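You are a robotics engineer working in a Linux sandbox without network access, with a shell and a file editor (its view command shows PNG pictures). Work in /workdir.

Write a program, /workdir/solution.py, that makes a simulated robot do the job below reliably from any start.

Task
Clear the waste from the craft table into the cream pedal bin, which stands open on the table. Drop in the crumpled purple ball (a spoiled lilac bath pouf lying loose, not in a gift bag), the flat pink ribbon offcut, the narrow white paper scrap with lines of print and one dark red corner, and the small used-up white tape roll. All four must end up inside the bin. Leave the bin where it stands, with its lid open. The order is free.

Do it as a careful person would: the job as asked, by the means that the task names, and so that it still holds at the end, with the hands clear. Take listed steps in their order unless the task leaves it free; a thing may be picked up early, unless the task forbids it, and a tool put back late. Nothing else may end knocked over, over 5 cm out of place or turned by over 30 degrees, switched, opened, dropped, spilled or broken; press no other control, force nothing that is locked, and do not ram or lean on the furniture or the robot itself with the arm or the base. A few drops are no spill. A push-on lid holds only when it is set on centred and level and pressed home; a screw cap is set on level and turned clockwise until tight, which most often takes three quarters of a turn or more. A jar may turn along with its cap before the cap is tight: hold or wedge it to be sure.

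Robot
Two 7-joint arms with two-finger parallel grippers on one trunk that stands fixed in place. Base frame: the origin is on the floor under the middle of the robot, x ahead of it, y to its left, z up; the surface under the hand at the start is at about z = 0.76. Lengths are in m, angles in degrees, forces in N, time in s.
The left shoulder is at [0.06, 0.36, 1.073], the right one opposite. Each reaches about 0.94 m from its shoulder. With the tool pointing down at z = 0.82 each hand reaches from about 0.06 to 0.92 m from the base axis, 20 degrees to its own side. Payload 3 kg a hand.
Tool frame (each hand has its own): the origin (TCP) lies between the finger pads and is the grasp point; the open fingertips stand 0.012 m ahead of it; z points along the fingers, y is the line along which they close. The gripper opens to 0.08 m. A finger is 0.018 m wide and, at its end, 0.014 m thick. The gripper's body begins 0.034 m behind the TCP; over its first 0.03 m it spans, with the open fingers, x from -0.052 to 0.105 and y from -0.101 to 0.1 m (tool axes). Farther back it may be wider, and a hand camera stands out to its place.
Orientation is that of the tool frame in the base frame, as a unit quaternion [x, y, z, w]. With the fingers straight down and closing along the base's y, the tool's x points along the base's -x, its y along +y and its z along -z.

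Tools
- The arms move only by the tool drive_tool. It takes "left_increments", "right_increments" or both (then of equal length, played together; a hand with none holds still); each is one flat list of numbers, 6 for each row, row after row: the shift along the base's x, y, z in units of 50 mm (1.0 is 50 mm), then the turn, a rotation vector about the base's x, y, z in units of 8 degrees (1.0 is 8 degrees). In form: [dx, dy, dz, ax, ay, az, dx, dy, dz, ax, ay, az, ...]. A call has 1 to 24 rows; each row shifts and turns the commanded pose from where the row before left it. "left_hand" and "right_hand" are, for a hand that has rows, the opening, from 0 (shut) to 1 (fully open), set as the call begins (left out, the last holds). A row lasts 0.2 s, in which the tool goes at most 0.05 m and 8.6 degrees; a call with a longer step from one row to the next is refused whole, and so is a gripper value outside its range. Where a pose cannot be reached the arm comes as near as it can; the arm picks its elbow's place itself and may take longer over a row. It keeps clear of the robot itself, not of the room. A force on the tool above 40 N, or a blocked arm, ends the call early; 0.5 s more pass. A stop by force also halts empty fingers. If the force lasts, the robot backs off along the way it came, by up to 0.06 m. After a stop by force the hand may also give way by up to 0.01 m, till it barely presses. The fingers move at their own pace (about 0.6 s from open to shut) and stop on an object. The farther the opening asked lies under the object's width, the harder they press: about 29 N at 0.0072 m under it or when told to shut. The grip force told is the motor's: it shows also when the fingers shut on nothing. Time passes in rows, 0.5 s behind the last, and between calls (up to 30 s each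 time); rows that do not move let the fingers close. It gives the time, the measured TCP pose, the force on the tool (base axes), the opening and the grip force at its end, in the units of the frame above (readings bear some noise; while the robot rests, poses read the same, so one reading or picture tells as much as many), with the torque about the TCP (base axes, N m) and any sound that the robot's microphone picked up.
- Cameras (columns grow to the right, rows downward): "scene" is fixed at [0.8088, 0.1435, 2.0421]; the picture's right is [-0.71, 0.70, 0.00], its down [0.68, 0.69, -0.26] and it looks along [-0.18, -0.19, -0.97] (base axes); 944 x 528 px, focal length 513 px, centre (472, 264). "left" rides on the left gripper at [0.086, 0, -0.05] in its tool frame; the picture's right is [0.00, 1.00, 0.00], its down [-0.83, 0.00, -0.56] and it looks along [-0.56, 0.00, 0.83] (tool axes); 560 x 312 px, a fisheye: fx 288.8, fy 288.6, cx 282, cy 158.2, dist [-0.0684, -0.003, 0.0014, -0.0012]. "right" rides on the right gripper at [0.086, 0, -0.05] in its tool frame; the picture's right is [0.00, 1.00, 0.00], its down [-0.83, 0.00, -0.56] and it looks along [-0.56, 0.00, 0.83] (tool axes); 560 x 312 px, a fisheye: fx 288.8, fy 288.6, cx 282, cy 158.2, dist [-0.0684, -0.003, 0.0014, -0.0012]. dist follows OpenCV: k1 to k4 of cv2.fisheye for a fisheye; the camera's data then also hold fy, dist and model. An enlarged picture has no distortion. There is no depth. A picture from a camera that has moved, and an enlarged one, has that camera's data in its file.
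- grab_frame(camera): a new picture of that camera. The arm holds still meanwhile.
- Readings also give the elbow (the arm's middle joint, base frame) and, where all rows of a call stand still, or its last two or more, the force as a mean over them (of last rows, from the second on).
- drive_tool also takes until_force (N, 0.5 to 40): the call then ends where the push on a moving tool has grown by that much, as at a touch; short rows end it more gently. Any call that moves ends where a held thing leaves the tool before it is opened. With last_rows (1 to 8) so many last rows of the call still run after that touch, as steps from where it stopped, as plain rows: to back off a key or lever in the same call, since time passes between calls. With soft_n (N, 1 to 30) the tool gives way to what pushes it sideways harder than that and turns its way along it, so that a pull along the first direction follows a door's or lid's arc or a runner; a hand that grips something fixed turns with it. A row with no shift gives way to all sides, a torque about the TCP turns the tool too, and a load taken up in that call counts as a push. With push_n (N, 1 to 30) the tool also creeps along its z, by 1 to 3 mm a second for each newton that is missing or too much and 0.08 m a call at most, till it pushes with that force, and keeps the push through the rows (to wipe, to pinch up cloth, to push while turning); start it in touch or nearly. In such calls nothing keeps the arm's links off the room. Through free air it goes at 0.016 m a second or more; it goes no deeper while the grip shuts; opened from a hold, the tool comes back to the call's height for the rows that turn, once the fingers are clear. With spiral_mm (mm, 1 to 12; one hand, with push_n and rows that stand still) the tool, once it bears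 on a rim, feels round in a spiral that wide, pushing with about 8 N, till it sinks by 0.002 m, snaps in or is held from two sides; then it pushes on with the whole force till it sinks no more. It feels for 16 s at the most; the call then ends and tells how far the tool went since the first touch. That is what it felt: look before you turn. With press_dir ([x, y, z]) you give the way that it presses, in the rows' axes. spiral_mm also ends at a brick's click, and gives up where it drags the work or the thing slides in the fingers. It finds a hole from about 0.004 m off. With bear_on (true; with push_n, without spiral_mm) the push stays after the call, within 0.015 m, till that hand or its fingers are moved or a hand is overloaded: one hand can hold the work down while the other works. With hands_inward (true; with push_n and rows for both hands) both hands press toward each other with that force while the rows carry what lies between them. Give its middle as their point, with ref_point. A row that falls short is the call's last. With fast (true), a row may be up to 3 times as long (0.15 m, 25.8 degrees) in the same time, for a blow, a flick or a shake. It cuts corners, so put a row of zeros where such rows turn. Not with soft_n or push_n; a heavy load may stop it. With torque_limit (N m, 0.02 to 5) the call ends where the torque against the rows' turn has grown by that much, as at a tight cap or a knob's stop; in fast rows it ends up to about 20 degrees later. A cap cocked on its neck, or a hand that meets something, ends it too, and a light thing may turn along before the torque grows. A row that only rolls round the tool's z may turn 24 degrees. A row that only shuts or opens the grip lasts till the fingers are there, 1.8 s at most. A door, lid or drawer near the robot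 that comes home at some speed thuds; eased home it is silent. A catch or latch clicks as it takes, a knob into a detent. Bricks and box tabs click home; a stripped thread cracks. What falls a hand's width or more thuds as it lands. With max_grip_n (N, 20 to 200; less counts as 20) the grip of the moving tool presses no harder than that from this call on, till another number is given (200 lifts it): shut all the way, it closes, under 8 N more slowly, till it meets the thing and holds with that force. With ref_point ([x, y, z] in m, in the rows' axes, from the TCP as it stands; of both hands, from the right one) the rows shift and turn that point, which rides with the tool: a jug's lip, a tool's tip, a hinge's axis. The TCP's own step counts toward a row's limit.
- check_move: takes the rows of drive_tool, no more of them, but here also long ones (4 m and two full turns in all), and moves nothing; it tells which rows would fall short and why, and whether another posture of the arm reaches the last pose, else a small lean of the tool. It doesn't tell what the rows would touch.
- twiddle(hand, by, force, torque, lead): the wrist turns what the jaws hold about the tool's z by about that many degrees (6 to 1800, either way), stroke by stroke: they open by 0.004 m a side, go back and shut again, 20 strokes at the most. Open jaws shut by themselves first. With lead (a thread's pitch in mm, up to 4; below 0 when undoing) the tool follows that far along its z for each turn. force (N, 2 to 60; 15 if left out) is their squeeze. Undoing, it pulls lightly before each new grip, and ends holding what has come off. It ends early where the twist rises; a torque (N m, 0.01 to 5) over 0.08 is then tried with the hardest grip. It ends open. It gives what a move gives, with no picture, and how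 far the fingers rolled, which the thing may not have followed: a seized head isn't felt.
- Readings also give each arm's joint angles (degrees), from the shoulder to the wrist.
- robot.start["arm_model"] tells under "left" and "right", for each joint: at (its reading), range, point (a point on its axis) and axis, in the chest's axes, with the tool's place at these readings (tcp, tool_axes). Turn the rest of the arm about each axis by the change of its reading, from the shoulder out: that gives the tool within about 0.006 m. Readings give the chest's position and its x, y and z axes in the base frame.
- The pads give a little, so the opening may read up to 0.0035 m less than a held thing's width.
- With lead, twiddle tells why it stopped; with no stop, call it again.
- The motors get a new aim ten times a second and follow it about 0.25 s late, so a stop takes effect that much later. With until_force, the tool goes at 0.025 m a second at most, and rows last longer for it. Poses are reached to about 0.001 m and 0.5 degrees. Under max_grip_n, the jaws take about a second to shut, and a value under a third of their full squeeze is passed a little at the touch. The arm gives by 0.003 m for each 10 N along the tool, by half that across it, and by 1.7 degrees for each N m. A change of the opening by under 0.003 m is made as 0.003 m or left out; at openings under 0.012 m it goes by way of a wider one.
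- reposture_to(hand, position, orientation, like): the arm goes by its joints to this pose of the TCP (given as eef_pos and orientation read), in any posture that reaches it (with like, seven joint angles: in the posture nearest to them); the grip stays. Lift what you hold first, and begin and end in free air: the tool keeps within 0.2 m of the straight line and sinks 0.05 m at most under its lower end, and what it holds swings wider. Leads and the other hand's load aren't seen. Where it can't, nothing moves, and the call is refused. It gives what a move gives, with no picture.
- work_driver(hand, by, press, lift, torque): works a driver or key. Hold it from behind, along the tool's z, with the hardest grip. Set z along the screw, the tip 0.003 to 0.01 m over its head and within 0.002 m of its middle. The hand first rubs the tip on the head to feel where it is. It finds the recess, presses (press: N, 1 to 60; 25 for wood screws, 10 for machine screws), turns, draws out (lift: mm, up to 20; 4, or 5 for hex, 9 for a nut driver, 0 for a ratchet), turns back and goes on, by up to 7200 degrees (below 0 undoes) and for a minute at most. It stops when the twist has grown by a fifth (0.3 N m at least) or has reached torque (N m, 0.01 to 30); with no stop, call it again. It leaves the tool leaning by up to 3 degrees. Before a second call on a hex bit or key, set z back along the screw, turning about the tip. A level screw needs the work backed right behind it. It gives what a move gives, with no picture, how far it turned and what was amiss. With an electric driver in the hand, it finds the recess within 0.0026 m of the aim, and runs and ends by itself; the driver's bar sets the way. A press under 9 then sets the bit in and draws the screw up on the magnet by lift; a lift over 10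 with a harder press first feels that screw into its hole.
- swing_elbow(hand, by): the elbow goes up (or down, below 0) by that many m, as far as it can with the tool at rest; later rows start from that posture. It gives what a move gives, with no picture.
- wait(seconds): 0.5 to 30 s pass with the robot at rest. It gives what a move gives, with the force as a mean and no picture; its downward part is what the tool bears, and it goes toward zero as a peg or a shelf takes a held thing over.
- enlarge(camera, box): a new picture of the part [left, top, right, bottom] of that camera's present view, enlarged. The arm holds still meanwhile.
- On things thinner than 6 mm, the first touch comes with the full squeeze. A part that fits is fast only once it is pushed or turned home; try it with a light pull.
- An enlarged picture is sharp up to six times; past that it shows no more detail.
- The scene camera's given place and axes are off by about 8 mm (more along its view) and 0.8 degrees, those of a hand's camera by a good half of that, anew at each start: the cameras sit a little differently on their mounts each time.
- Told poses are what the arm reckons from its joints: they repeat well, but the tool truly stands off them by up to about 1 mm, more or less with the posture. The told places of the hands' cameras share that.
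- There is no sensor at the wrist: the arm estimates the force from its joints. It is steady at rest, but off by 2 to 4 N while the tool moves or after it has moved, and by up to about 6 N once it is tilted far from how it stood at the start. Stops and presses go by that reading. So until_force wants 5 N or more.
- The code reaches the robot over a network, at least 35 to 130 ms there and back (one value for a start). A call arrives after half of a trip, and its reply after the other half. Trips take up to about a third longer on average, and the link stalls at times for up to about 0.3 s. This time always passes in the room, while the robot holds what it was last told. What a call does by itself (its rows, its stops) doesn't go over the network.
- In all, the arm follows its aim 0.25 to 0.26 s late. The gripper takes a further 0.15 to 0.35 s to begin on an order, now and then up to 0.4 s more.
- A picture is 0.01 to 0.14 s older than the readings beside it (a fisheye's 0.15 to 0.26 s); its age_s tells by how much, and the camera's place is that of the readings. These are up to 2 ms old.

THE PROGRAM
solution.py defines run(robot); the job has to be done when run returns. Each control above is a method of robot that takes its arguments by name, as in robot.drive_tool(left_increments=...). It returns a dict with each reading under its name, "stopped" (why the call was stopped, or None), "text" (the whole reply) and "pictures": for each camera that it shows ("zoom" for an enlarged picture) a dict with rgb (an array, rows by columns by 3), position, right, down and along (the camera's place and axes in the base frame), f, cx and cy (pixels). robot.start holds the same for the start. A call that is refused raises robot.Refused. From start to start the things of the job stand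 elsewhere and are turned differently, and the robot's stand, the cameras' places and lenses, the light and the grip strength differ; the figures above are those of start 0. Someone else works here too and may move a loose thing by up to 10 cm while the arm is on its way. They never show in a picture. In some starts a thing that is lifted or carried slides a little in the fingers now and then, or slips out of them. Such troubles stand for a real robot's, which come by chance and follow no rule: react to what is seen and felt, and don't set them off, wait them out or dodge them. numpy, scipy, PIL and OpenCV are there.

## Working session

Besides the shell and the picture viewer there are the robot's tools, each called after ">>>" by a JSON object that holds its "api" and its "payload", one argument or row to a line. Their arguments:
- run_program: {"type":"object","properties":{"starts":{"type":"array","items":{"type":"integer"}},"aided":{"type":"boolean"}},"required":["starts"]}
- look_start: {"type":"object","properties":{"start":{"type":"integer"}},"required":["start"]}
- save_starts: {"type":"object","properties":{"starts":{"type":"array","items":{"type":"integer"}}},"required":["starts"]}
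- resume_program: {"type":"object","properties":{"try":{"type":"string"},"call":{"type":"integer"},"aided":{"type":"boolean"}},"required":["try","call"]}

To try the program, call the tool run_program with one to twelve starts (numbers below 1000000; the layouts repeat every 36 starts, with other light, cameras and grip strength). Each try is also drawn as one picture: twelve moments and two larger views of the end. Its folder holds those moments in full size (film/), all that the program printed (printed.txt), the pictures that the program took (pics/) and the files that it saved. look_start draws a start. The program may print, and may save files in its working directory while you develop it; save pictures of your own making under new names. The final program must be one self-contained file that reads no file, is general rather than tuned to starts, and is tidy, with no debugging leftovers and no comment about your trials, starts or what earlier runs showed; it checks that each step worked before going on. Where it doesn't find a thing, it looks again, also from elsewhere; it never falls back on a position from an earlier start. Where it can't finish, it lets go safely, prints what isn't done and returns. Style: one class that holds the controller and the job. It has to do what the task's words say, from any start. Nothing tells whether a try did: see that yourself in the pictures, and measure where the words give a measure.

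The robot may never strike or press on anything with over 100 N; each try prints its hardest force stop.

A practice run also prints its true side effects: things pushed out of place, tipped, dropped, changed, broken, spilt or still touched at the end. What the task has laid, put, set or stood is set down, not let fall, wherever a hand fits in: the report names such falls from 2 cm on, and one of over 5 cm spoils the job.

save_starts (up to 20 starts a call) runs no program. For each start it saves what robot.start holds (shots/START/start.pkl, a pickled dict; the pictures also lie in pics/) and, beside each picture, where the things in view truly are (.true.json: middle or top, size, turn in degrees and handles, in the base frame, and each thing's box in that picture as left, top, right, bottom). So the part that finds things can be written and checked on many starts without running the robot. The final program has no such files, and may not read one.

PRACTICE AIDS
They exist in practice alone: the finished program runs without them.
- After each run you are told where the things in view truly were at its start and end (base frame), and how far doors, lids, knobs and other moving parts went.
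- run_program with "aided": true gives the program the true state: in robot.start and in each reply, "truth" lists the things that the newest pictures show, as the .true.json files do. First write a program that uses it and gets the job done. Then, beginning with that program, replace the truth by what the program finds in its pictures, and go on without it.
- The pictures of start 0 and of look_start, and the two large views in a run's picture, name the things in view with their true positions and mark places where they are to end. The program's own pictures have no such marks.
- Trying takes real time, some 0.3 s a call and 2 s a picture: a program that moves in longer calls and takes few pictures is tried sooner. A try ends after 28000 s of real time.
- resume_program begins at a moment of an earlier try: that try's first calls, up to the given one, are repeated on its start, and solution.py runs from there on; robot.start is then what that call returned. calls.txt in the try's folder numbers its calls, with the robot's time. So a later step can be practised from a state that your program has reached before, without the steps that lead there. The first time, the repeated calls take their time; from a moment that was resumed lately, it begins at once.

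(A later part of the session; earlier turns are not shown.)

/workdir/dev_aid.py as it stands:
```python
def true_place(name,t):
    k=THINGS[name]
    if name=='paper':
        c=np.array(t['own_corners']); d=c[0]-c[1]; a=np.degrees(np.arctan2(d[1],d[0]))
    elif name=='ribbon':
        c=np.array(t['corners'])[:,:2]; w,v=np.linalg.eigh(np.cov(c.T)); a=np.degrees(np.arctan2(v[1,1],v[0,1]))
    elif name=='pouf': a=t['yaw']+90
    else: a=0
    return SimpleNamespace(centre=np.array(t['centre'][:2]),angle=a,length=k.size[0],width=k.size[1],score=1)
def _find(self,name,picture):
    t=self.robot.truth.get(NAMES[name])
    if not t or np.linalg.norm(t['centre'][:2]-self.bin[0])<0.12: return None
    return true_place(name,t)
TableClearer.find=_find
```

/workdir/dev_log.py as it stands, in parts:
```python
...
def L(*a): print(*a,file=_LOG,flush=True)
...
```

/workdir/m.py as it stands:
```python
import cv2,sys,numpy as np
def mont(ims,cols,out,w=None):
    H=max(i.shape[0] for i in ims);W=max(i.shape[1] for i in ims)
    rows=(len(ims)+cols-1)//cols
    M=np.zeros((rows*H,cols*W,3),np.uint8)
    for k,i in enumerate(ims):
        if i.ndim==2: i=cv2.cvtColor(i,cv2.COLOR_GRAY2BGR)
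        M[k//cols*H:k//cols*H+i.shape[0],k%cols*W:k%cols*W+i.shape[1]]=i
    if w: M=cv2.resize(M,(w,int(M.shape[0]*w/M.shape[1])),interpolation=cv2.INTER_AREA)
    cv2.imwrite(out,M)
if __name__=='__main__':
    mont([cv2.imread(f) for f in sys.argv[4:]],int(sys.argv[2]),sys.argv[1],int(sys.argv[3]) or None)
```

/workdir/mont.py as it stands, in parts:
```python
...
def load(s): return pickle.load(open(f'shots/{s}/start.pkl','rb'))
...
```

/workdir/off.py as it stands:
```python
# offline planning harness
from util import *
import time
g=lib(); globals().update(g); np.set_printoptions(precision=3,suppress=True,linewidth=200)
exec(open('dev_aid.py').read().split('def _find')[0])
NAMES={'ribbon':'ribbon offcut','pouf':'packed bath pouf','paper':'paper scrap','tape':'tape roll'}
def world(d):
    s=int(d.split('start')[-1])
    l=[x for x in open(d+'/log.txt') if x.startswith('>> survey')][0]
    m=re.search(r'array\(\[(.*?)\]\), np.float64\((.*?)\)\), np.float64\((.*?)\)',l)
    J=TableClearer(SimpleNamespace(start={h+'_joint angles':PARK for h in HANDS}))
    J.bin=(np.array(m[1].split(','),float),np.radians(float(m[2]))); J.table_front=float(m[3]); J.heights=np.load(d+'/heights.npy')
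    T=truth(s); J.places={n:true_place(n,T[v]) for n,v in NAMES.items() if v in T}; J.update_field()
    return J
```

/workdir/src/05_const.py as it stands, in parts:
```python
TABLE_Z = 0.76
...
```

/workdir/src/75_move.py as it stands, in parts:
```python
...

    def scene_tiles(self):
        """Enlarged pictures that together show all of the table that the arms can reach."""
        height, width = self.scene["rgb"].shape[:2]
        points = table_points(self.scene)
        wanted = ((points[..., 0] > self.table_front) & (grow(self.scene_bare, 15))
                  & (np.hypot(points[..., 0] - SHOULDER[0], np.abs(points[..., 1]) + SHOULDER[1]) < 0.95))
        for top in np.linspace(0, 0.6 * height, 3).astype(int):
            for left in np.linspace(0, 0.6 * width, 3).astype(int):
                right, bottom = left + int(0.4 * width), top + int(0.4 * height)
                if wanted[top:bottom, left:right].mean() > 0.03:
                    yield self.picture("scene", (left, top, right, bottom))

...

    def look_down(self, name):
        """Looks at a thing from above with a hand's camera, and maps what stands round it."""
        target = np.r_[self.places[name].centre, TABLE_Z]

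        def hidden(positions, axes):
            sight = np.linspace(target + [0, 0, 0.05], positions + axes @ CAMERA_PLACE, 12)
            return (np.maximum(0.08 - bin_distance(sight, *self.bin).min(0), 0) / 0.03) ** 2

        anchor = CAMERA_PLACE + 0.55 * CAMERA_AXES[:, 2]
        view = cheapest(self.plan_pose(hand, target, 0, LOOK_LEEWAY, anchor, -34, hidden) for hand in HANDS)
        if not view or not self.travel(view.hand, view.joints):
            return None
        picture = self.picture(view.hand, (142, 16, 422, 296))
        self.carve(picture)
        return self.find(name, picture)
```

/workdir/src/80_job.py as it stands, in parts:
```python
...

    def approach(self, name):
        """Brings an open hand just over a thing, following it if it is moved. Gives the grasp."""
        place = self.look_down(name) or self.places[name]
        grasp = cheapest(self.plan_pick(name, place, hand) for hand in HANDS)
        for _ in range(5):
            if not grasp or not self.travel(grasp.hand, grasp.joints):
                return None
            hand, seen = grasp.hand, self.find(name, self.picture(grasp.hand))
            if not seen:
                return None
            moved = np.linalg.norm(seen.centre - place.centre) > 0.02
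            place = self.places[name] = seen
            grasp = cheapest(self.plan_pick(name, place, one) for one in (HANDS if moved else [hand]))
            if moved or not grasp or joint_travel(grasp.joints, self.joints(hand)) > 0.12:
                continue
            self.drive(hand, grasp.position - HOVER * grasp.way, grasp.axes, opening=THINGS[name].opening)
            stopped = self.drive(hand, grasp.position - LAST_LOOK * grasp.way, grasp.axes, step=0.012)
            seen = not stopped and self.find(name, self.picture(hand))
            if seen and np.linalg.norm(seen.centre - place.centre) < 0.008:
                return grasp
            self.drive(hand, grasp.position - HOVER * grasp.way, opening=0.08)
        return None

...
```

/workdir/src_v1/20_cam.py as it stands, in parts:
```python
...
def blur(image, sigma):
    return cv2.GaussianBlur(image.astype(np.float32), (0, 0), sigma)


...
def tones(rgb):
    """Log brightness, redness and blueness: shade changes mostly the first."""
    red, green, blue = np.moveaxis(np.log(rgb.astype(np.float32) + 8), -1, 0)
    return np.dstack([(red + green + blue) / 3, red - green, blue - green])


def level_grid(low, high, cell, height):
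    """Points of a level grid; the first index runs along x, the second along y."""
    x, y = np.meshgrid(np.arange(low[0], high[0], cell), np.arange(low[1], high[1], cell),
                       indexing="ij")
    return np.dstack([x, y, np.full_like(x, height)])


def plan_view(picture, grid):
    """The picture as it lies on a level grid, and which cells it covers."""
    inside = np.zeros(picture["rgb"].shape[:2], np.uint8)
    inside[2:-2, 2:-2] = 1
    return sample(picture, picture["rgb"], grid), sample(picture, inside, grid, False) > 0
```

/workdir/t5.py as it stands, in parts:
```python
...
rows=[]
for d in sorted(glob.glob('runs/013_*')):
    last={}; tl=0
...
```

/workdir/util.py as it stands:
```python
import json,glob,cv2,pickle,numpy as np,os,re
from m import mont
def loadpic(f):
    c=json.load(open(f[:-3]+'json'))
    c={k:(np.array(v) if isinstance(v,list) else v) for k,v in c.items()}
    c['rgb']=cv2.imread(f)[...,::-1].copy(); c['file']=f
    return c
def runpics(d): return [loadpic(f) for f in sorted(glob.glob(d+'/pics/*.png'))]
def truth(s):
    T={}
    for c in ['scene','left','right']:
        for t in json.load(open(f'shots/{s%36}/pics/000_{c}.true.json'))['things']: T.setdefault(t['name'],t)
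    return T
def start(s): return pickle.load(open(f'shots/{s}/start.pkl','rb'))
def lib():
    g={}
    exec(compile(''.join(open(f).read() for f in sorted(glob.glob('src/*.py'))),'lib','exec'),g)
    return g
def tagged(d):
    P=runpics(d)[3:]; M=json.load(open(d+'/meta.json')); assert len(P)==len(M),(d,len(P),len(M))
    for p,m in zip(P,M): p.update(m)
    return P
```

View /workdir/runs/016_start1/film.png

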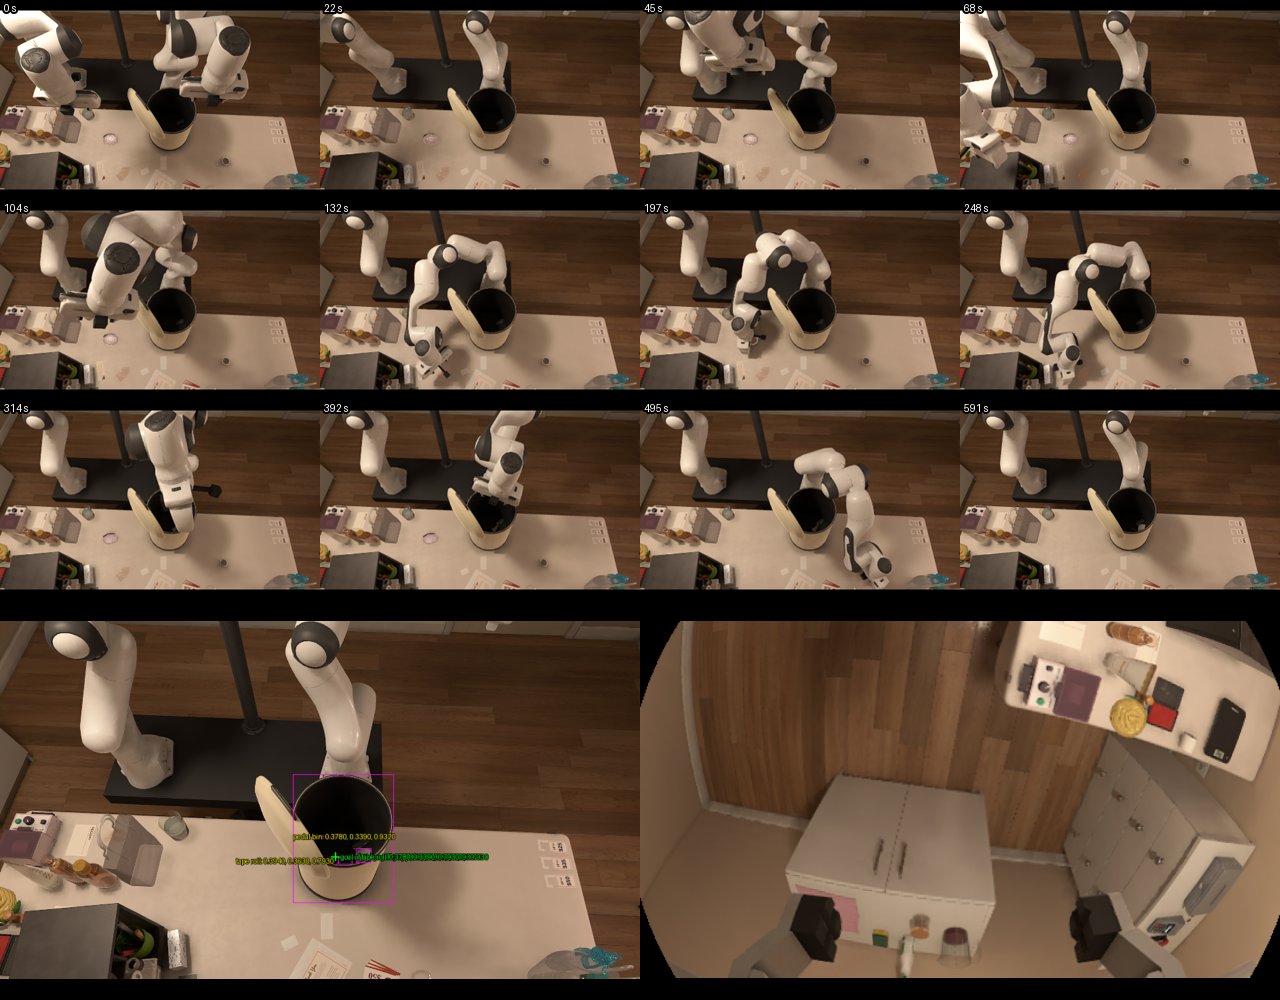

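```bash
cd /workdir; cat > t10.py <<'E'
from util import *
import sys
ims={}
for d in sorted(glob.glob('runs/013_*')+glob.glob('runs/016_*')):
    P=[p for p in tagged(d) if p['who']=='drop']
    for a,b in zip(P[::2],P[1::2]):
        im=a['rgb'][120:312,140:420,::-1].copy(); cv2.putText(im,d[5:].replace('start','')+' %.4f'%a['tool'][a['camera']][2],(2,12),0,.45,(0,255,255),1)
        ims.setdefault(a['name'],[]).append(im)
for k,v in ims.items():
    v+= [v[0]*0]*(-len(v)%6)
    cv2.imwrite(f'v/held_{k}.png',np.vstack([np.hstack(v[i:i+6]) for i in range(0,len(v),6)]))
E
python3 t10.py; grep -A12 "left the tool" runs/016_start25/log.txt | cut -c1-150 | head -5; grep -h "plan_pose" runs/016_start25/log.txt | grep -o "array(\[[^]]*0.77[0-9]*\])" | uniq
```

```text
99 repos r t127.6 [ 0.664 -0.24   1.136] q [-4 13  9 93 22 80 52] dq [ 2  1 -3  7 -4 -6  6] F [-2.3  0.7  1.6] gap 0.061 room 0.098  stopped (right ha
100 grab_frame {'camera': 'right'} drop
101 drive r t129.9 [ 0.666 -0.242  1.131] q [-4 13  8 93 22 79 52] dq  F [-1.7  0.1 -0.3] gap 0.0798 room 0.099 {'right_hand': 1.0}  
102 grab_frame {'camera': 'right'} drop
>> drop ('pouf', False)
array([ 0.789, -0.267,  0.774])
array([ 0.79 , -0.267,  0.774])
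array([ 0.602, -0.371,  0.774])
array([ 0.78 , -0.393,  0.773])
array([0.701, 0.244, 0.774])
array([  0.002,   0.032,   0.063, -18.295,  -9.614,  -1.747,  -0.772])
array([ 0.625, -0.373,  0.774])
```

View /workdir/v/held_pouf.png

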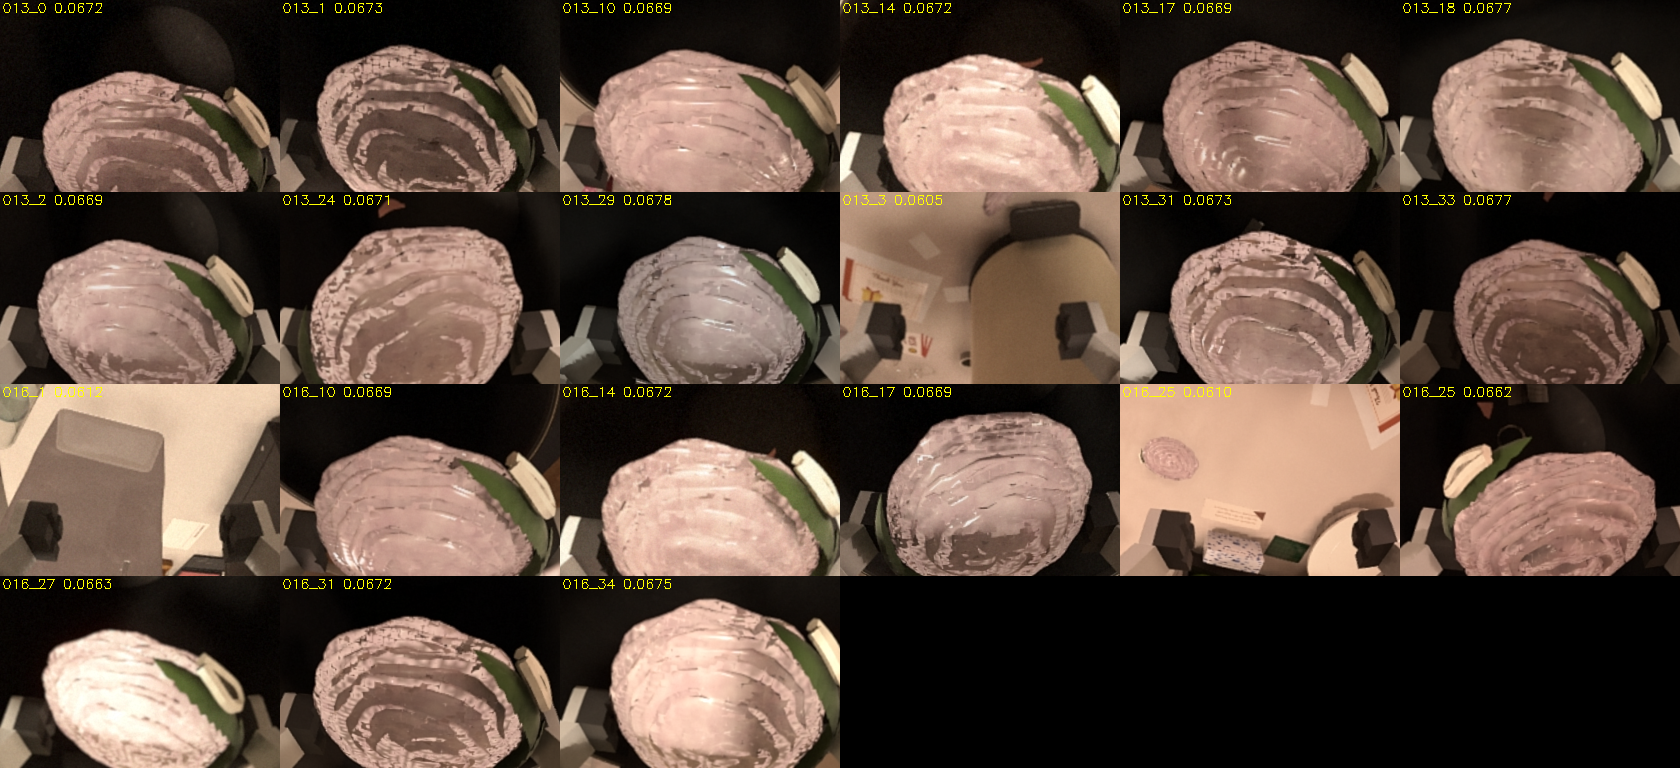

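View /workdir/v/held_tape.png

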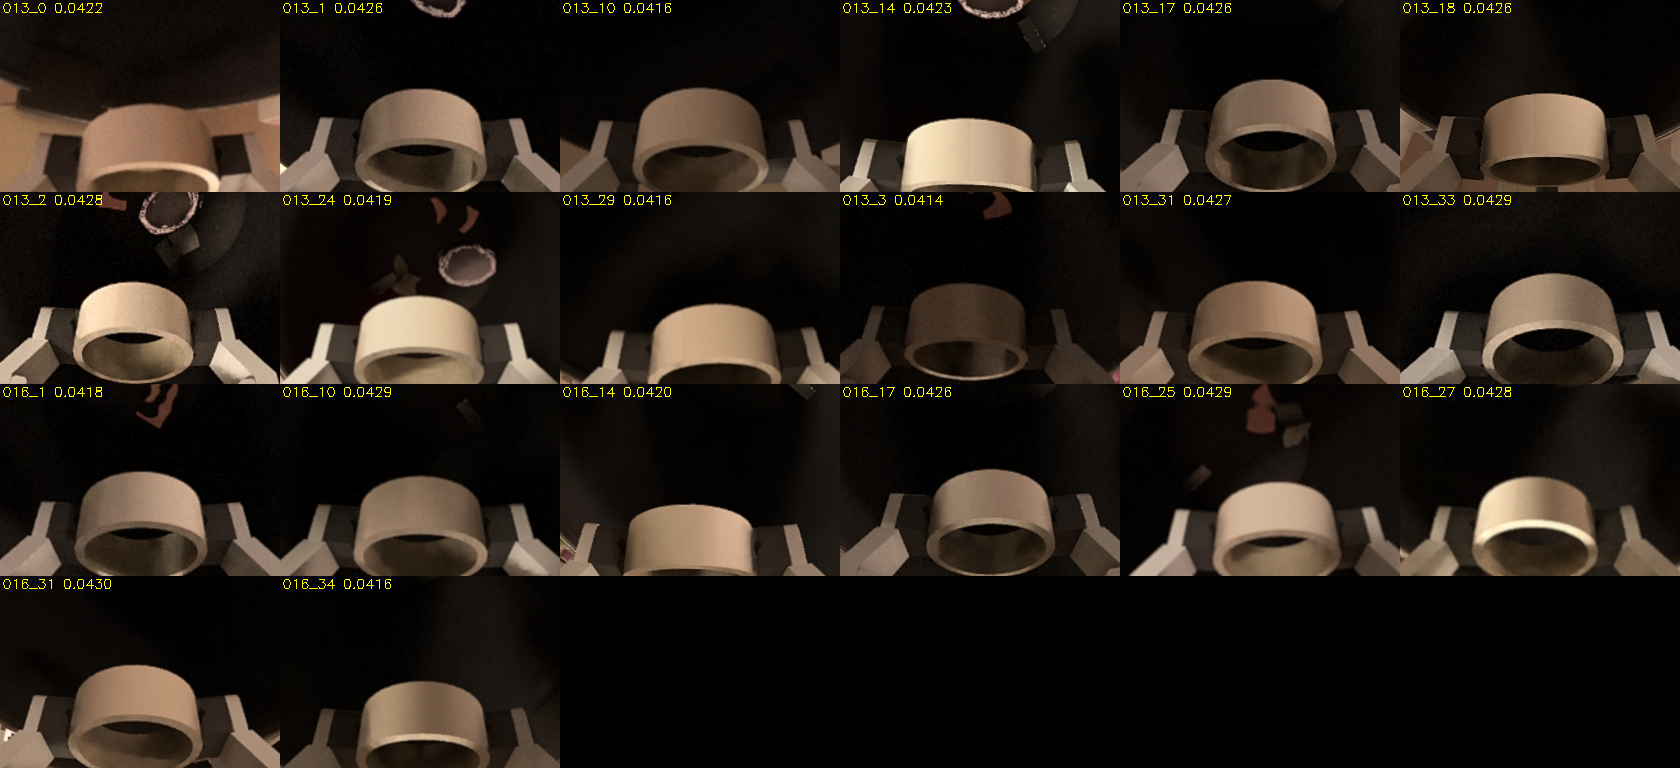

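```bash
cd /workdir; cat > t11.py <<'E'
from util import *
from scipy.spatial.transform import Rotation as R
np.set_printoptions(precision=1,suppress=True,linewidth=200)
N={'ribbon':'ribbon offcut','pouf':'packed bath pouf','paper':'paper scrap','tape':'tape roll'}
for name in ('tape','pouf'):
  for d in sorted(glob.glob('runs/013_*')+glob.glob('runs/016_*')):
    M=json.load(open(d+'/meta.json'))
    for i,m in enumerate(M):
        if m['who']=='drop' and m['name']==name and M[i-1]['who']!='drop':
            out=[]
            for k,mm in enumerate((M[i-1],m)):
                t=[t for t in mm['truth'] if t['name']==N[name]]
                if not t: continue
                p,q,g=mm['tool'][mm['camera']]; A=R.from_quat(q).as_matrix(); p=np.array(p)
                if k==0: p=p+ (0.772-p[2])*A[:,2]/A[2,2]
                out.append((np.array(t[0]['centre'])-p)@A*1000)
            print(name,d[5:],*out,out[1]-out[0] if len(out)>1 else '')
print(t[0])
E
python3 t11.py
```

```text
tape 013_start0 [-0.4 -0.   3. ] [-0.1 -0.2  3.4] [ 0.3 -0.2  0.4]
tape 013_start1 [0.3 0.1 3. ] [-0.4  0.2  2.7] [-0.7  0.1 -0.3]
tape 013_start10 [-1.2 -0.1  3. ] [ 1.1 -0.   3. ] [2.3 0.  0. ]
tape 013_start14 [-1.4  0.9  3.2] [-0.9  0.2  4.3] [ 0.5 -0.7  1.1]
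tape 013_start17 [0.3 0.2 3. ] [-0.3 -0.4  2.5] [-0.6 -0.7 -0.5]
tape 013_start18 [-2.1  0.5  3.5] [-2.1  0.6  5.8] [0.  0.1 2.2]
tape 013_start2 [-0.2 -0.6  3. ] [-0.9  0.4  3.1] [-0.6  1.   0.1]
tape 013_start24 [-0.5 -0.3  3. ] [ 0.8 -0.4  3.1] [ 1.3 -0.1  0.1]
tape 013_start29 [-0.7 -0.2  3. ] [-0.6 -0.1  3.2] [0.  0.1 0.2]
tape 013_start3 [-0.5  0.6  3.1] [-0.  -0.4  4.2] [ 0.5 -1.   1.1]
tape 013_start31 [-0.   0.3  3. ] [0.5 0.1 3.3] [ 0.5 -0.2  0.3]
tape 013_start33 [0.5 0.2 3.1] [ 1.1 -0.8  4.1] [ 0.7 -1.   1.1]
tape 016_start1 [ 0.7 -0.2  3. ] [ 0.6 -0.2  2.6] [-0.1  0.  -0.4]
tape 016_start10 [-0.7 -0.1  3. ] [-0.3  0.6  3.3] [0.4 0.6 0.3]
tape 016_start14 [-0.7 -0.4  3.1] [-3.2 -0.3  4.8] [-2.5  0.1  1.7]
tape 016_start17 [ 0.2 -0.4  3. ] [-1.5  0.5  2.1] [-1.7  0.9 -0.9]
tape 016_start25 [0.4 0.4 3. ] [-0.9  0.1  3.4] [-1.3 -0.2  0.4]
tape 016_start27 [ 1.4 -0.8  3.1] [-0.4 -0.5  3.4] [-1.8  0.3  0.3]
tape 016_start31 [-0.6  0.1  3. ] [ 0.3 -0.7  2.8] [ 0.9 -0.8 -0.2]
tape 016_start34 [-0.2 -0.3  3. ] [0.2 0.4 2.7] [ 0.4  0.7 -0.3]
pouf 013_start0 [ 0.6  0.6 -0. ] [0.2 0.5 0.6] [-0.4 -0.1  0.6]
pouf 013_start1 [-0.7 -0.7 -0. ] [0.  0.2 1.3] [0.7 0.9 1.3]
pouf 013_start10 [-1.1  0.4  0.1] [ 0.2 -0.7  0.7] [ 1.3 -1.1  0.6]
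pouf 013_start14 [-0.3  0.   0. ] [ 0.3 -0.4  1.1] [ 0.6 -0.5  1.1]
pouf 013_start17 [-0.  -0.4 -0. ] [ 1.9 -0.2  0.2] [1.9 0.2 0.2]
pouf 013_start18 [-0.4 -0.2  0. ] [-0.1 -0.2  1.5] [0.3 0.  1.5]
pouf 013_start2 [-0.2  1.   0. ] [-1.2  0.   1.1] [-1.1 -0.9  1.1]
pouf 013_start24 [-0.3 -0.   0. ] [-2.6  0.1  1.3] [-2.3  0.1  1.3]
pouf 013_start29 [-0.  -0.9  0. ] [0.4 0.4 0.9] [0.4 1.4 0.9]
pouf 013_start3 [-0.2 -0.  -0. ] [-72.8  28.6 265.4] [-72.7  28.6 265.4]
pouf 013_start31 [-0.4 -0.7  0. ] [2.7 0.  2.1] [3.1 0.7 2.1]
pouf 013_start33 [0.1 0.1 0. ] [0.7 0.6 1.2] [0.6 0.5 1.2]
pouf 016_start1 [-0.5 -0.2 -0. ] [ 110.4 -202.3  234.4] [ 110.9 -202.1  234.4]
pouf 016_start10 [-0.5 -0.7  0. ] [-0.  -0.1  1.2] [0.4 0.6 1.2]
pouf 016_start14 [0.5 0.1 0. ] [-0.2 -0.2  1. ] [-0.8 -0.3  1. ]
pouf 016_start17 [-0.2 -0.5  0. ] [-1.3  0.  -0.2] [-1.1  0.5 -0.2]
pouf 016_start25 [ 0.4 -0.4  0. ] [-209.9 -165.5  283.2] [-210.3 -165.1  283.2]
pouf 016_start25 [-0.1 -0.1  1. ] [-1.4  0.1  2.5] [-1.3  0.2  1.5]
pouf 016_start27 [-0.5  0.4 -0. ] [0.5 0.2 4.3] [ 1.  -0.3  4.3]
pouf 016_start31 [-1.  -0.4  0.1] [ 3.8 -0.6  1. ] [ 4.8 -0.2  0.9]
pouf 016_start34 [-0.1  0.  -0. ] [ 1.7 -0.6  1.7] [ 1.8 -0.6  1.7]
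{'name': 'packed bath pouf', 'centre': [0.496, 0.132, 1.129], 'size': [0.07, 0.024, 0.096], 'yaw': -18.0, 'tilt': 93, 'foot_top_z': [1.108, 1.151]}
```

```bash
cd /workdir; cat > data.py <<'E'
# samples: pictures with the true place of each thing
from off import *
def samples(pats=('runs/013_*','runs/016_*')):
    for d in sorted(sum((glob.glob(p) for p in pats),[])):
        for p in tagged(d):
            p['run']=d[5:].replace('start',''); T={t['name']:t for t in p['truth'] or []}
            p['T']={n:T[v] for n,v in NAMES.items() if v in T and T[v]['centre'][2]<0.785 and T[v]['centre'][2]>0.7}
            p['kind']={'survey':'szoom' if p['zoom'] else 'wide','scene_tiles':'tile','look_down':'down','drop':'drop'}.get(p['who'])
            if p['camera']=='scene' and not p['zoom']: p['kind']='scene'
            if p['who']=='approach': p['kind']='hover' if p['tool'][p['camera']][0][2]>0.835 else 'last'
            yield p
def crop(p,c,half=.08,cell=.001,z=TABLE_Z):
    G=level_grid(np.array(c[:2])-half,np.array(c[:2])+half-1e-6,cell,z); rgb,cov=plan_view(p,G); return rgb,cov,G
E
cat > t12.py <<'E'
from data import *
import sys
S=list(samples(('runs/013_*',)))
for name in NAMES:
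    rows={}
    for p in S:
        if name not in p['T'] or p['kind'] not in('tile','szoom','down','hover','last'): continue
        if p['kind'] in('down','hover','last') and p['name']!=name: continue
        c=p['T'][name]['centre']; rgb,cov,G=crop(p,c,z=TABLE_Z+{'pouf':.008,'tape':.019}.get(name,0))
        if cov[40:120,40:120].mean()<(.95 if p['kind'] in('tile','szoom') else .3): continue
        rows.setdefault(p['run'],{}).setdefault(p['kind'],rgb[::-1,::-1,::-1])
    im=np.hstack([np.vstack([r.get(k,np.zeros((160,160,3),np.uint8)) for k in('tile','szoom','down','hover','last')]) for r in rows.values()])
    cv2.imwrite(f'v/pv_{name}.png',im)
E
python3 t12.py
```

```text
(no output)
```

View /workdir/v/pv_paper.png

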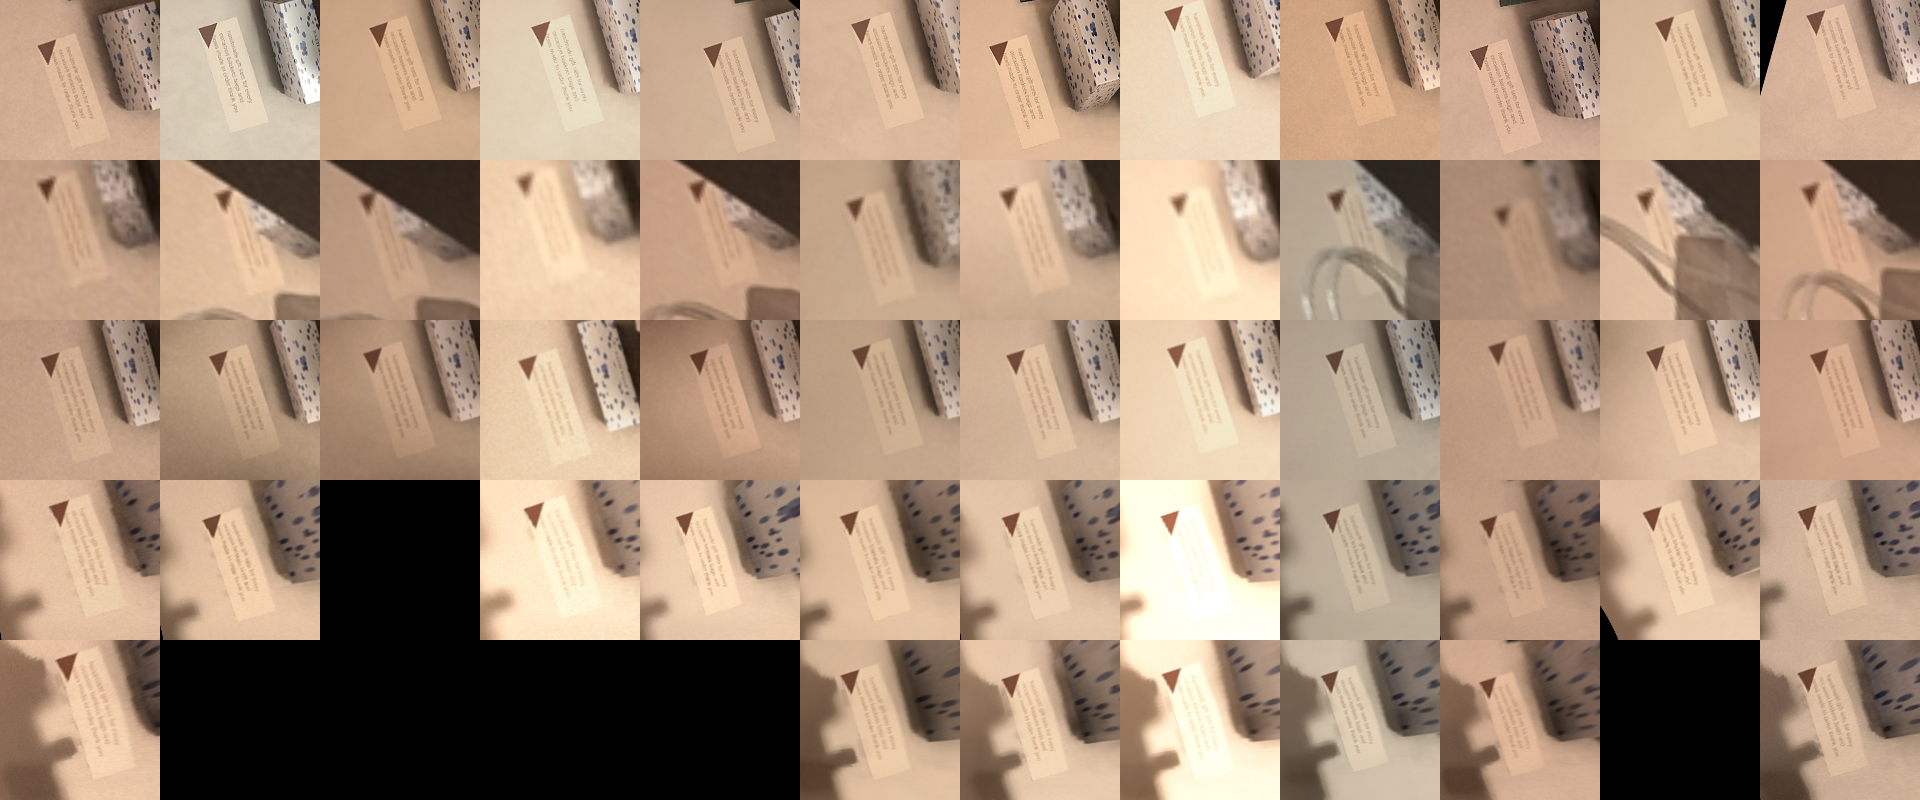

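View /workdir/v/pv_ribbon.png

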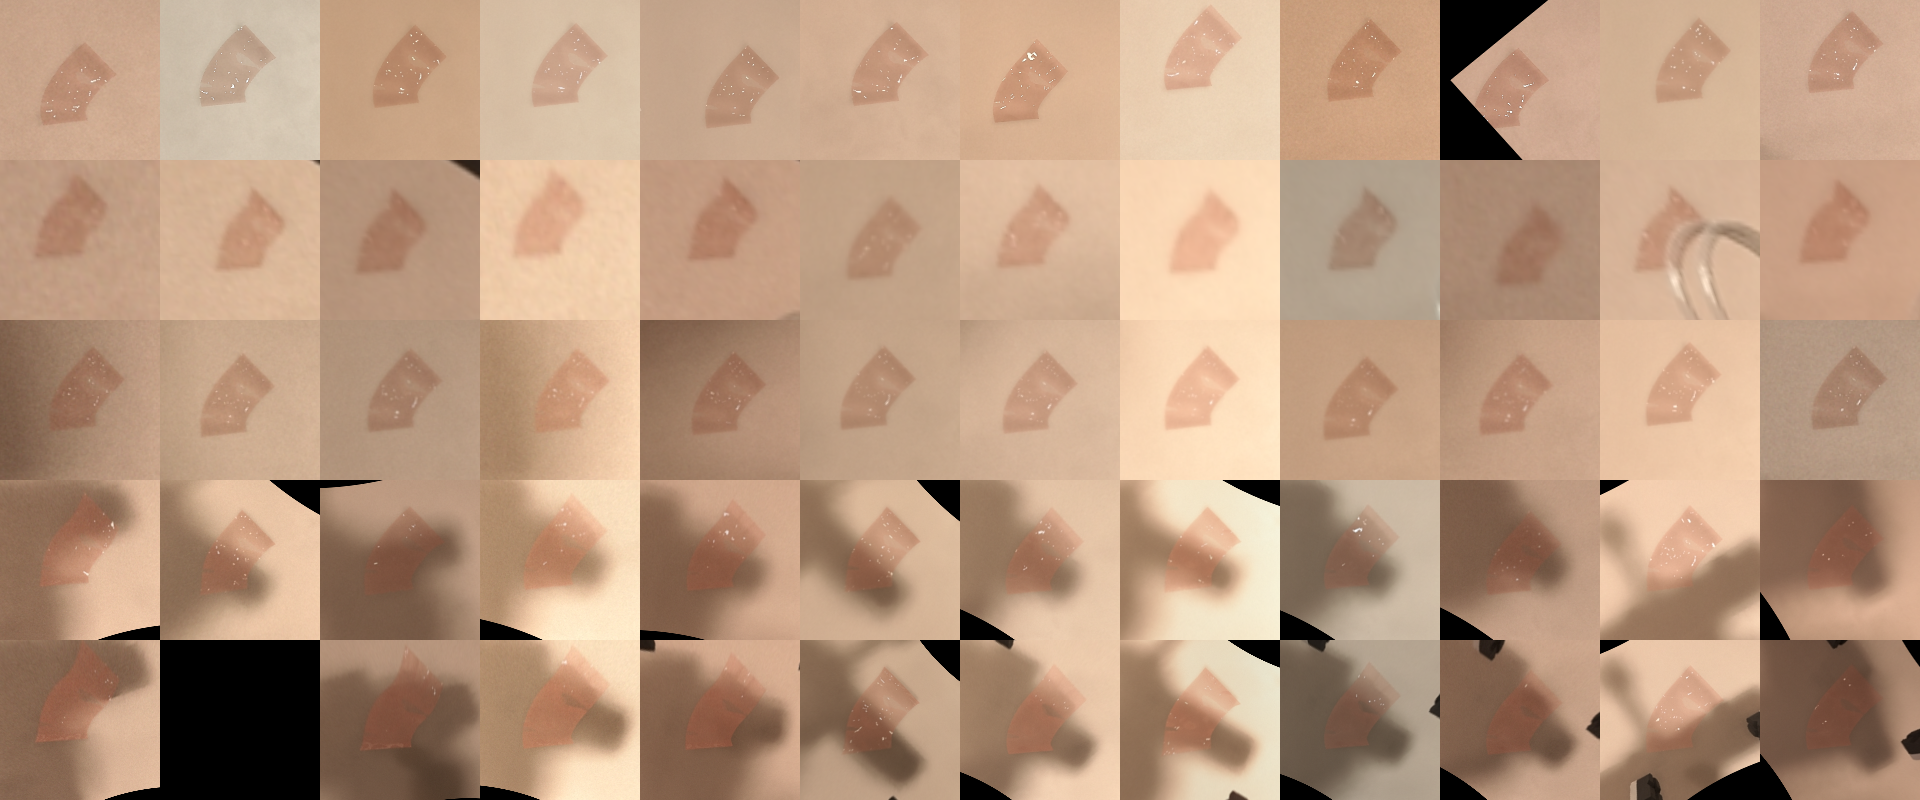

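View /workdir/v/pv_pouf.png

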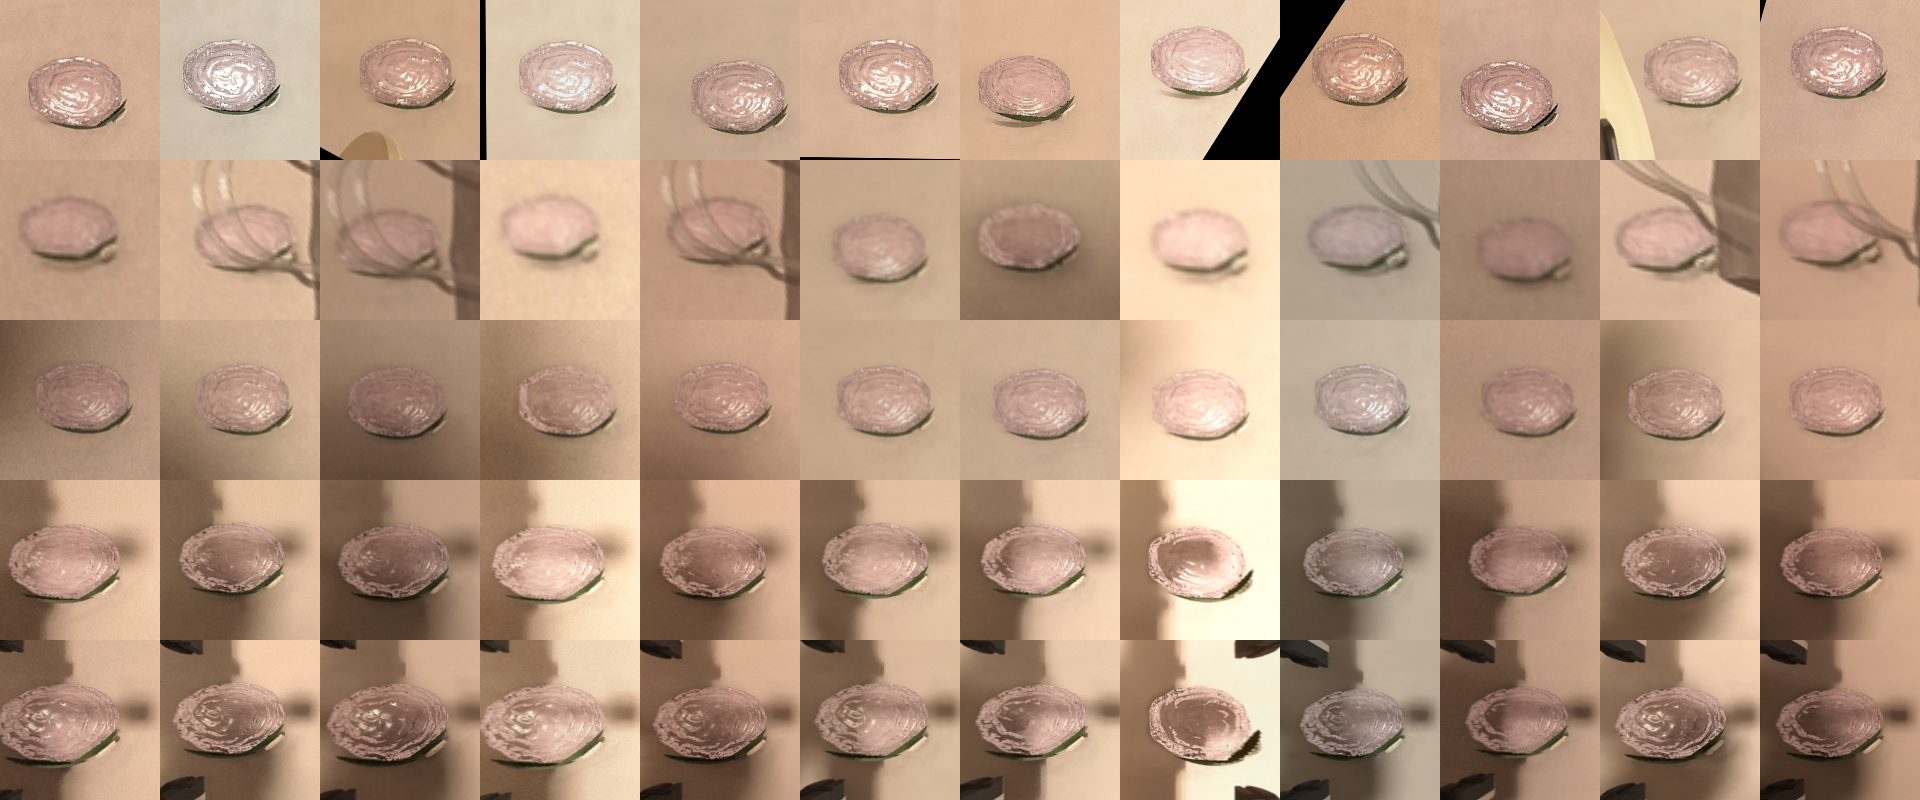

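View /workdir/v/pv_tape.png

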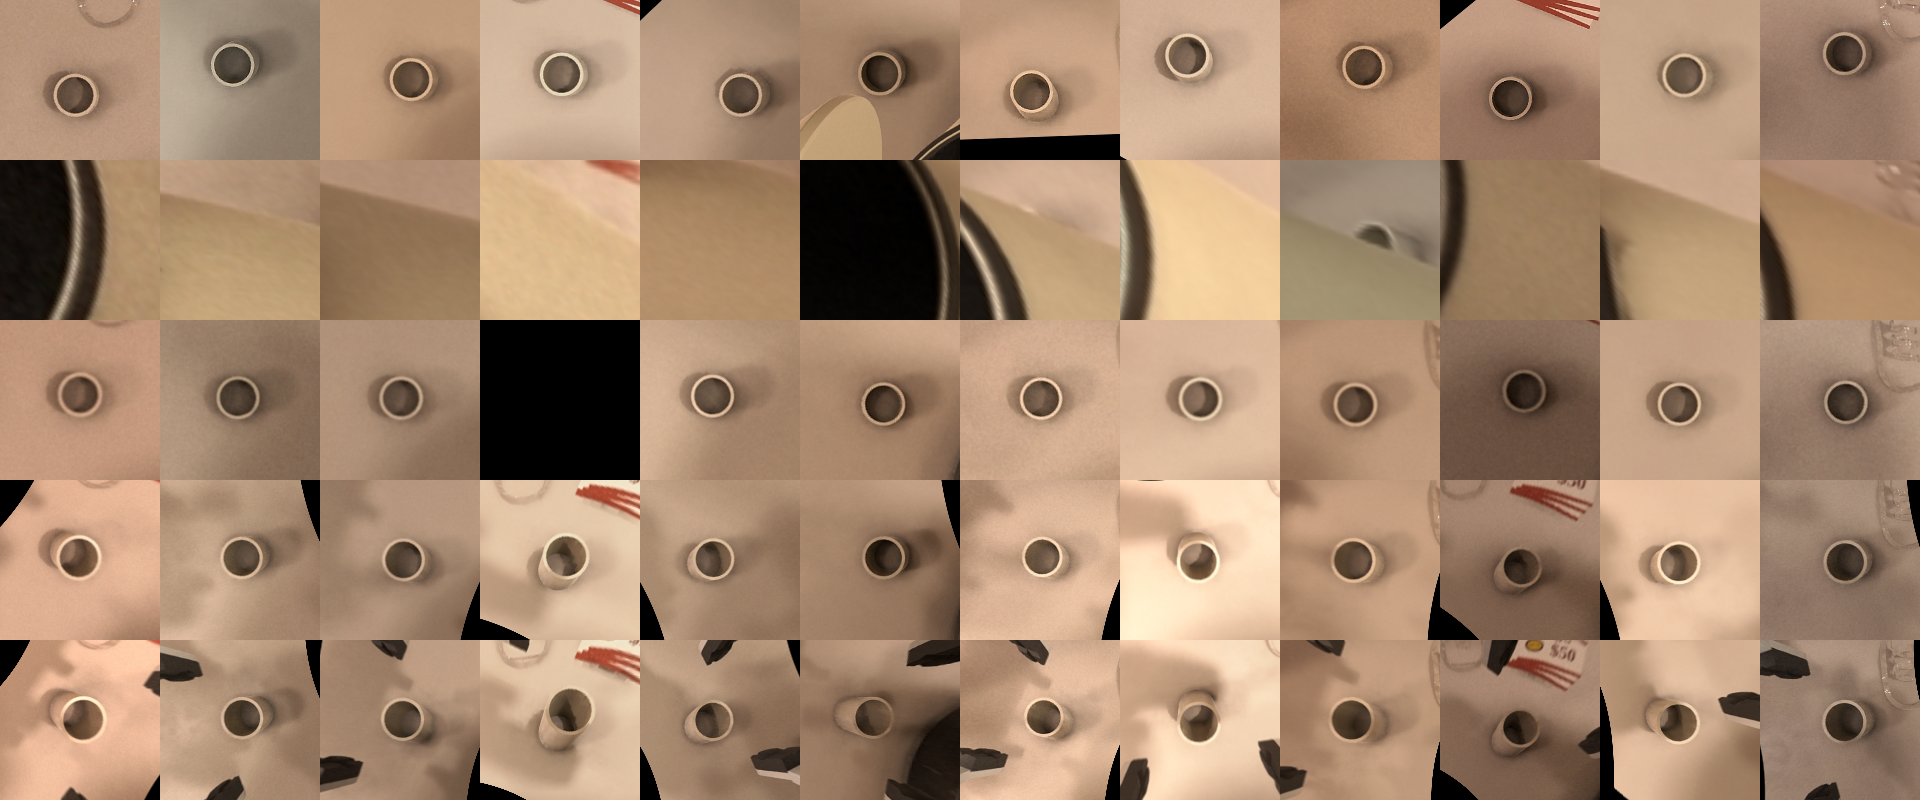

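```bash
cd /workdir; cat > t13.py <<'E'
from data import *
S=[p for p in samples(('runs/013_*',))]
def feats(rgb,cov):
    t=tones(blur(rgb,1.0)); L=t[...,0]
    # chroma against what table has at that brightness
    out=[]
    sel=cov; qs=np.percentile(L[sel],np.linspace(2,98,13))
    for k in (1,2):
        med=[np.median(t[...,k][sel&(L>=a)&(L<=b)]) for a,b in zip(qs,qs[1:])]
        out.append(t[...,k]-np.interp(L,(qs[1:]+qs[:-1])/2,med))
    f=blur(tones(rgb),0.8); fine=f-blur(f,2.0); e=blur(np.abs(fine[...,0]),1.5)
    return out[0],out[1],e
cols=[]
for name in ('ribbon','pouf'):
  for kind in ('hover','tile'):
    R=[p for p in S if p['kind']==kind and name in p['T'] and (kind=='tile' or p['name']==name)]
    seen=set(); row=[]
    for p in R:
        rgb,cov,G=crop(p,p['T'][name]['centre'],.1,.00125)
        if p['run'] in seen or cov[40:120,40:120].mean()<.9: continue
        seen.add(p['run']); r,b,e=feats(rgb,cov)
        im=np.clip(np.dstack([128+b*700,128+0*r,128+r*700]),0,255).astype(np.uint8)
        row.append(np.vstack([im,np.repeat(np.clip(e*6000,0,255).astype(np.uint8)[...,None],3,2)]) if name=='pouf' else im)
    row+=[row[0]*0]*(12-len(row)); cols.append(np.hstack(row))
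cv2.imwrite('v/a.png',np.vstack(cols))
E
python3 t13.py
```

```text
(no output)
```

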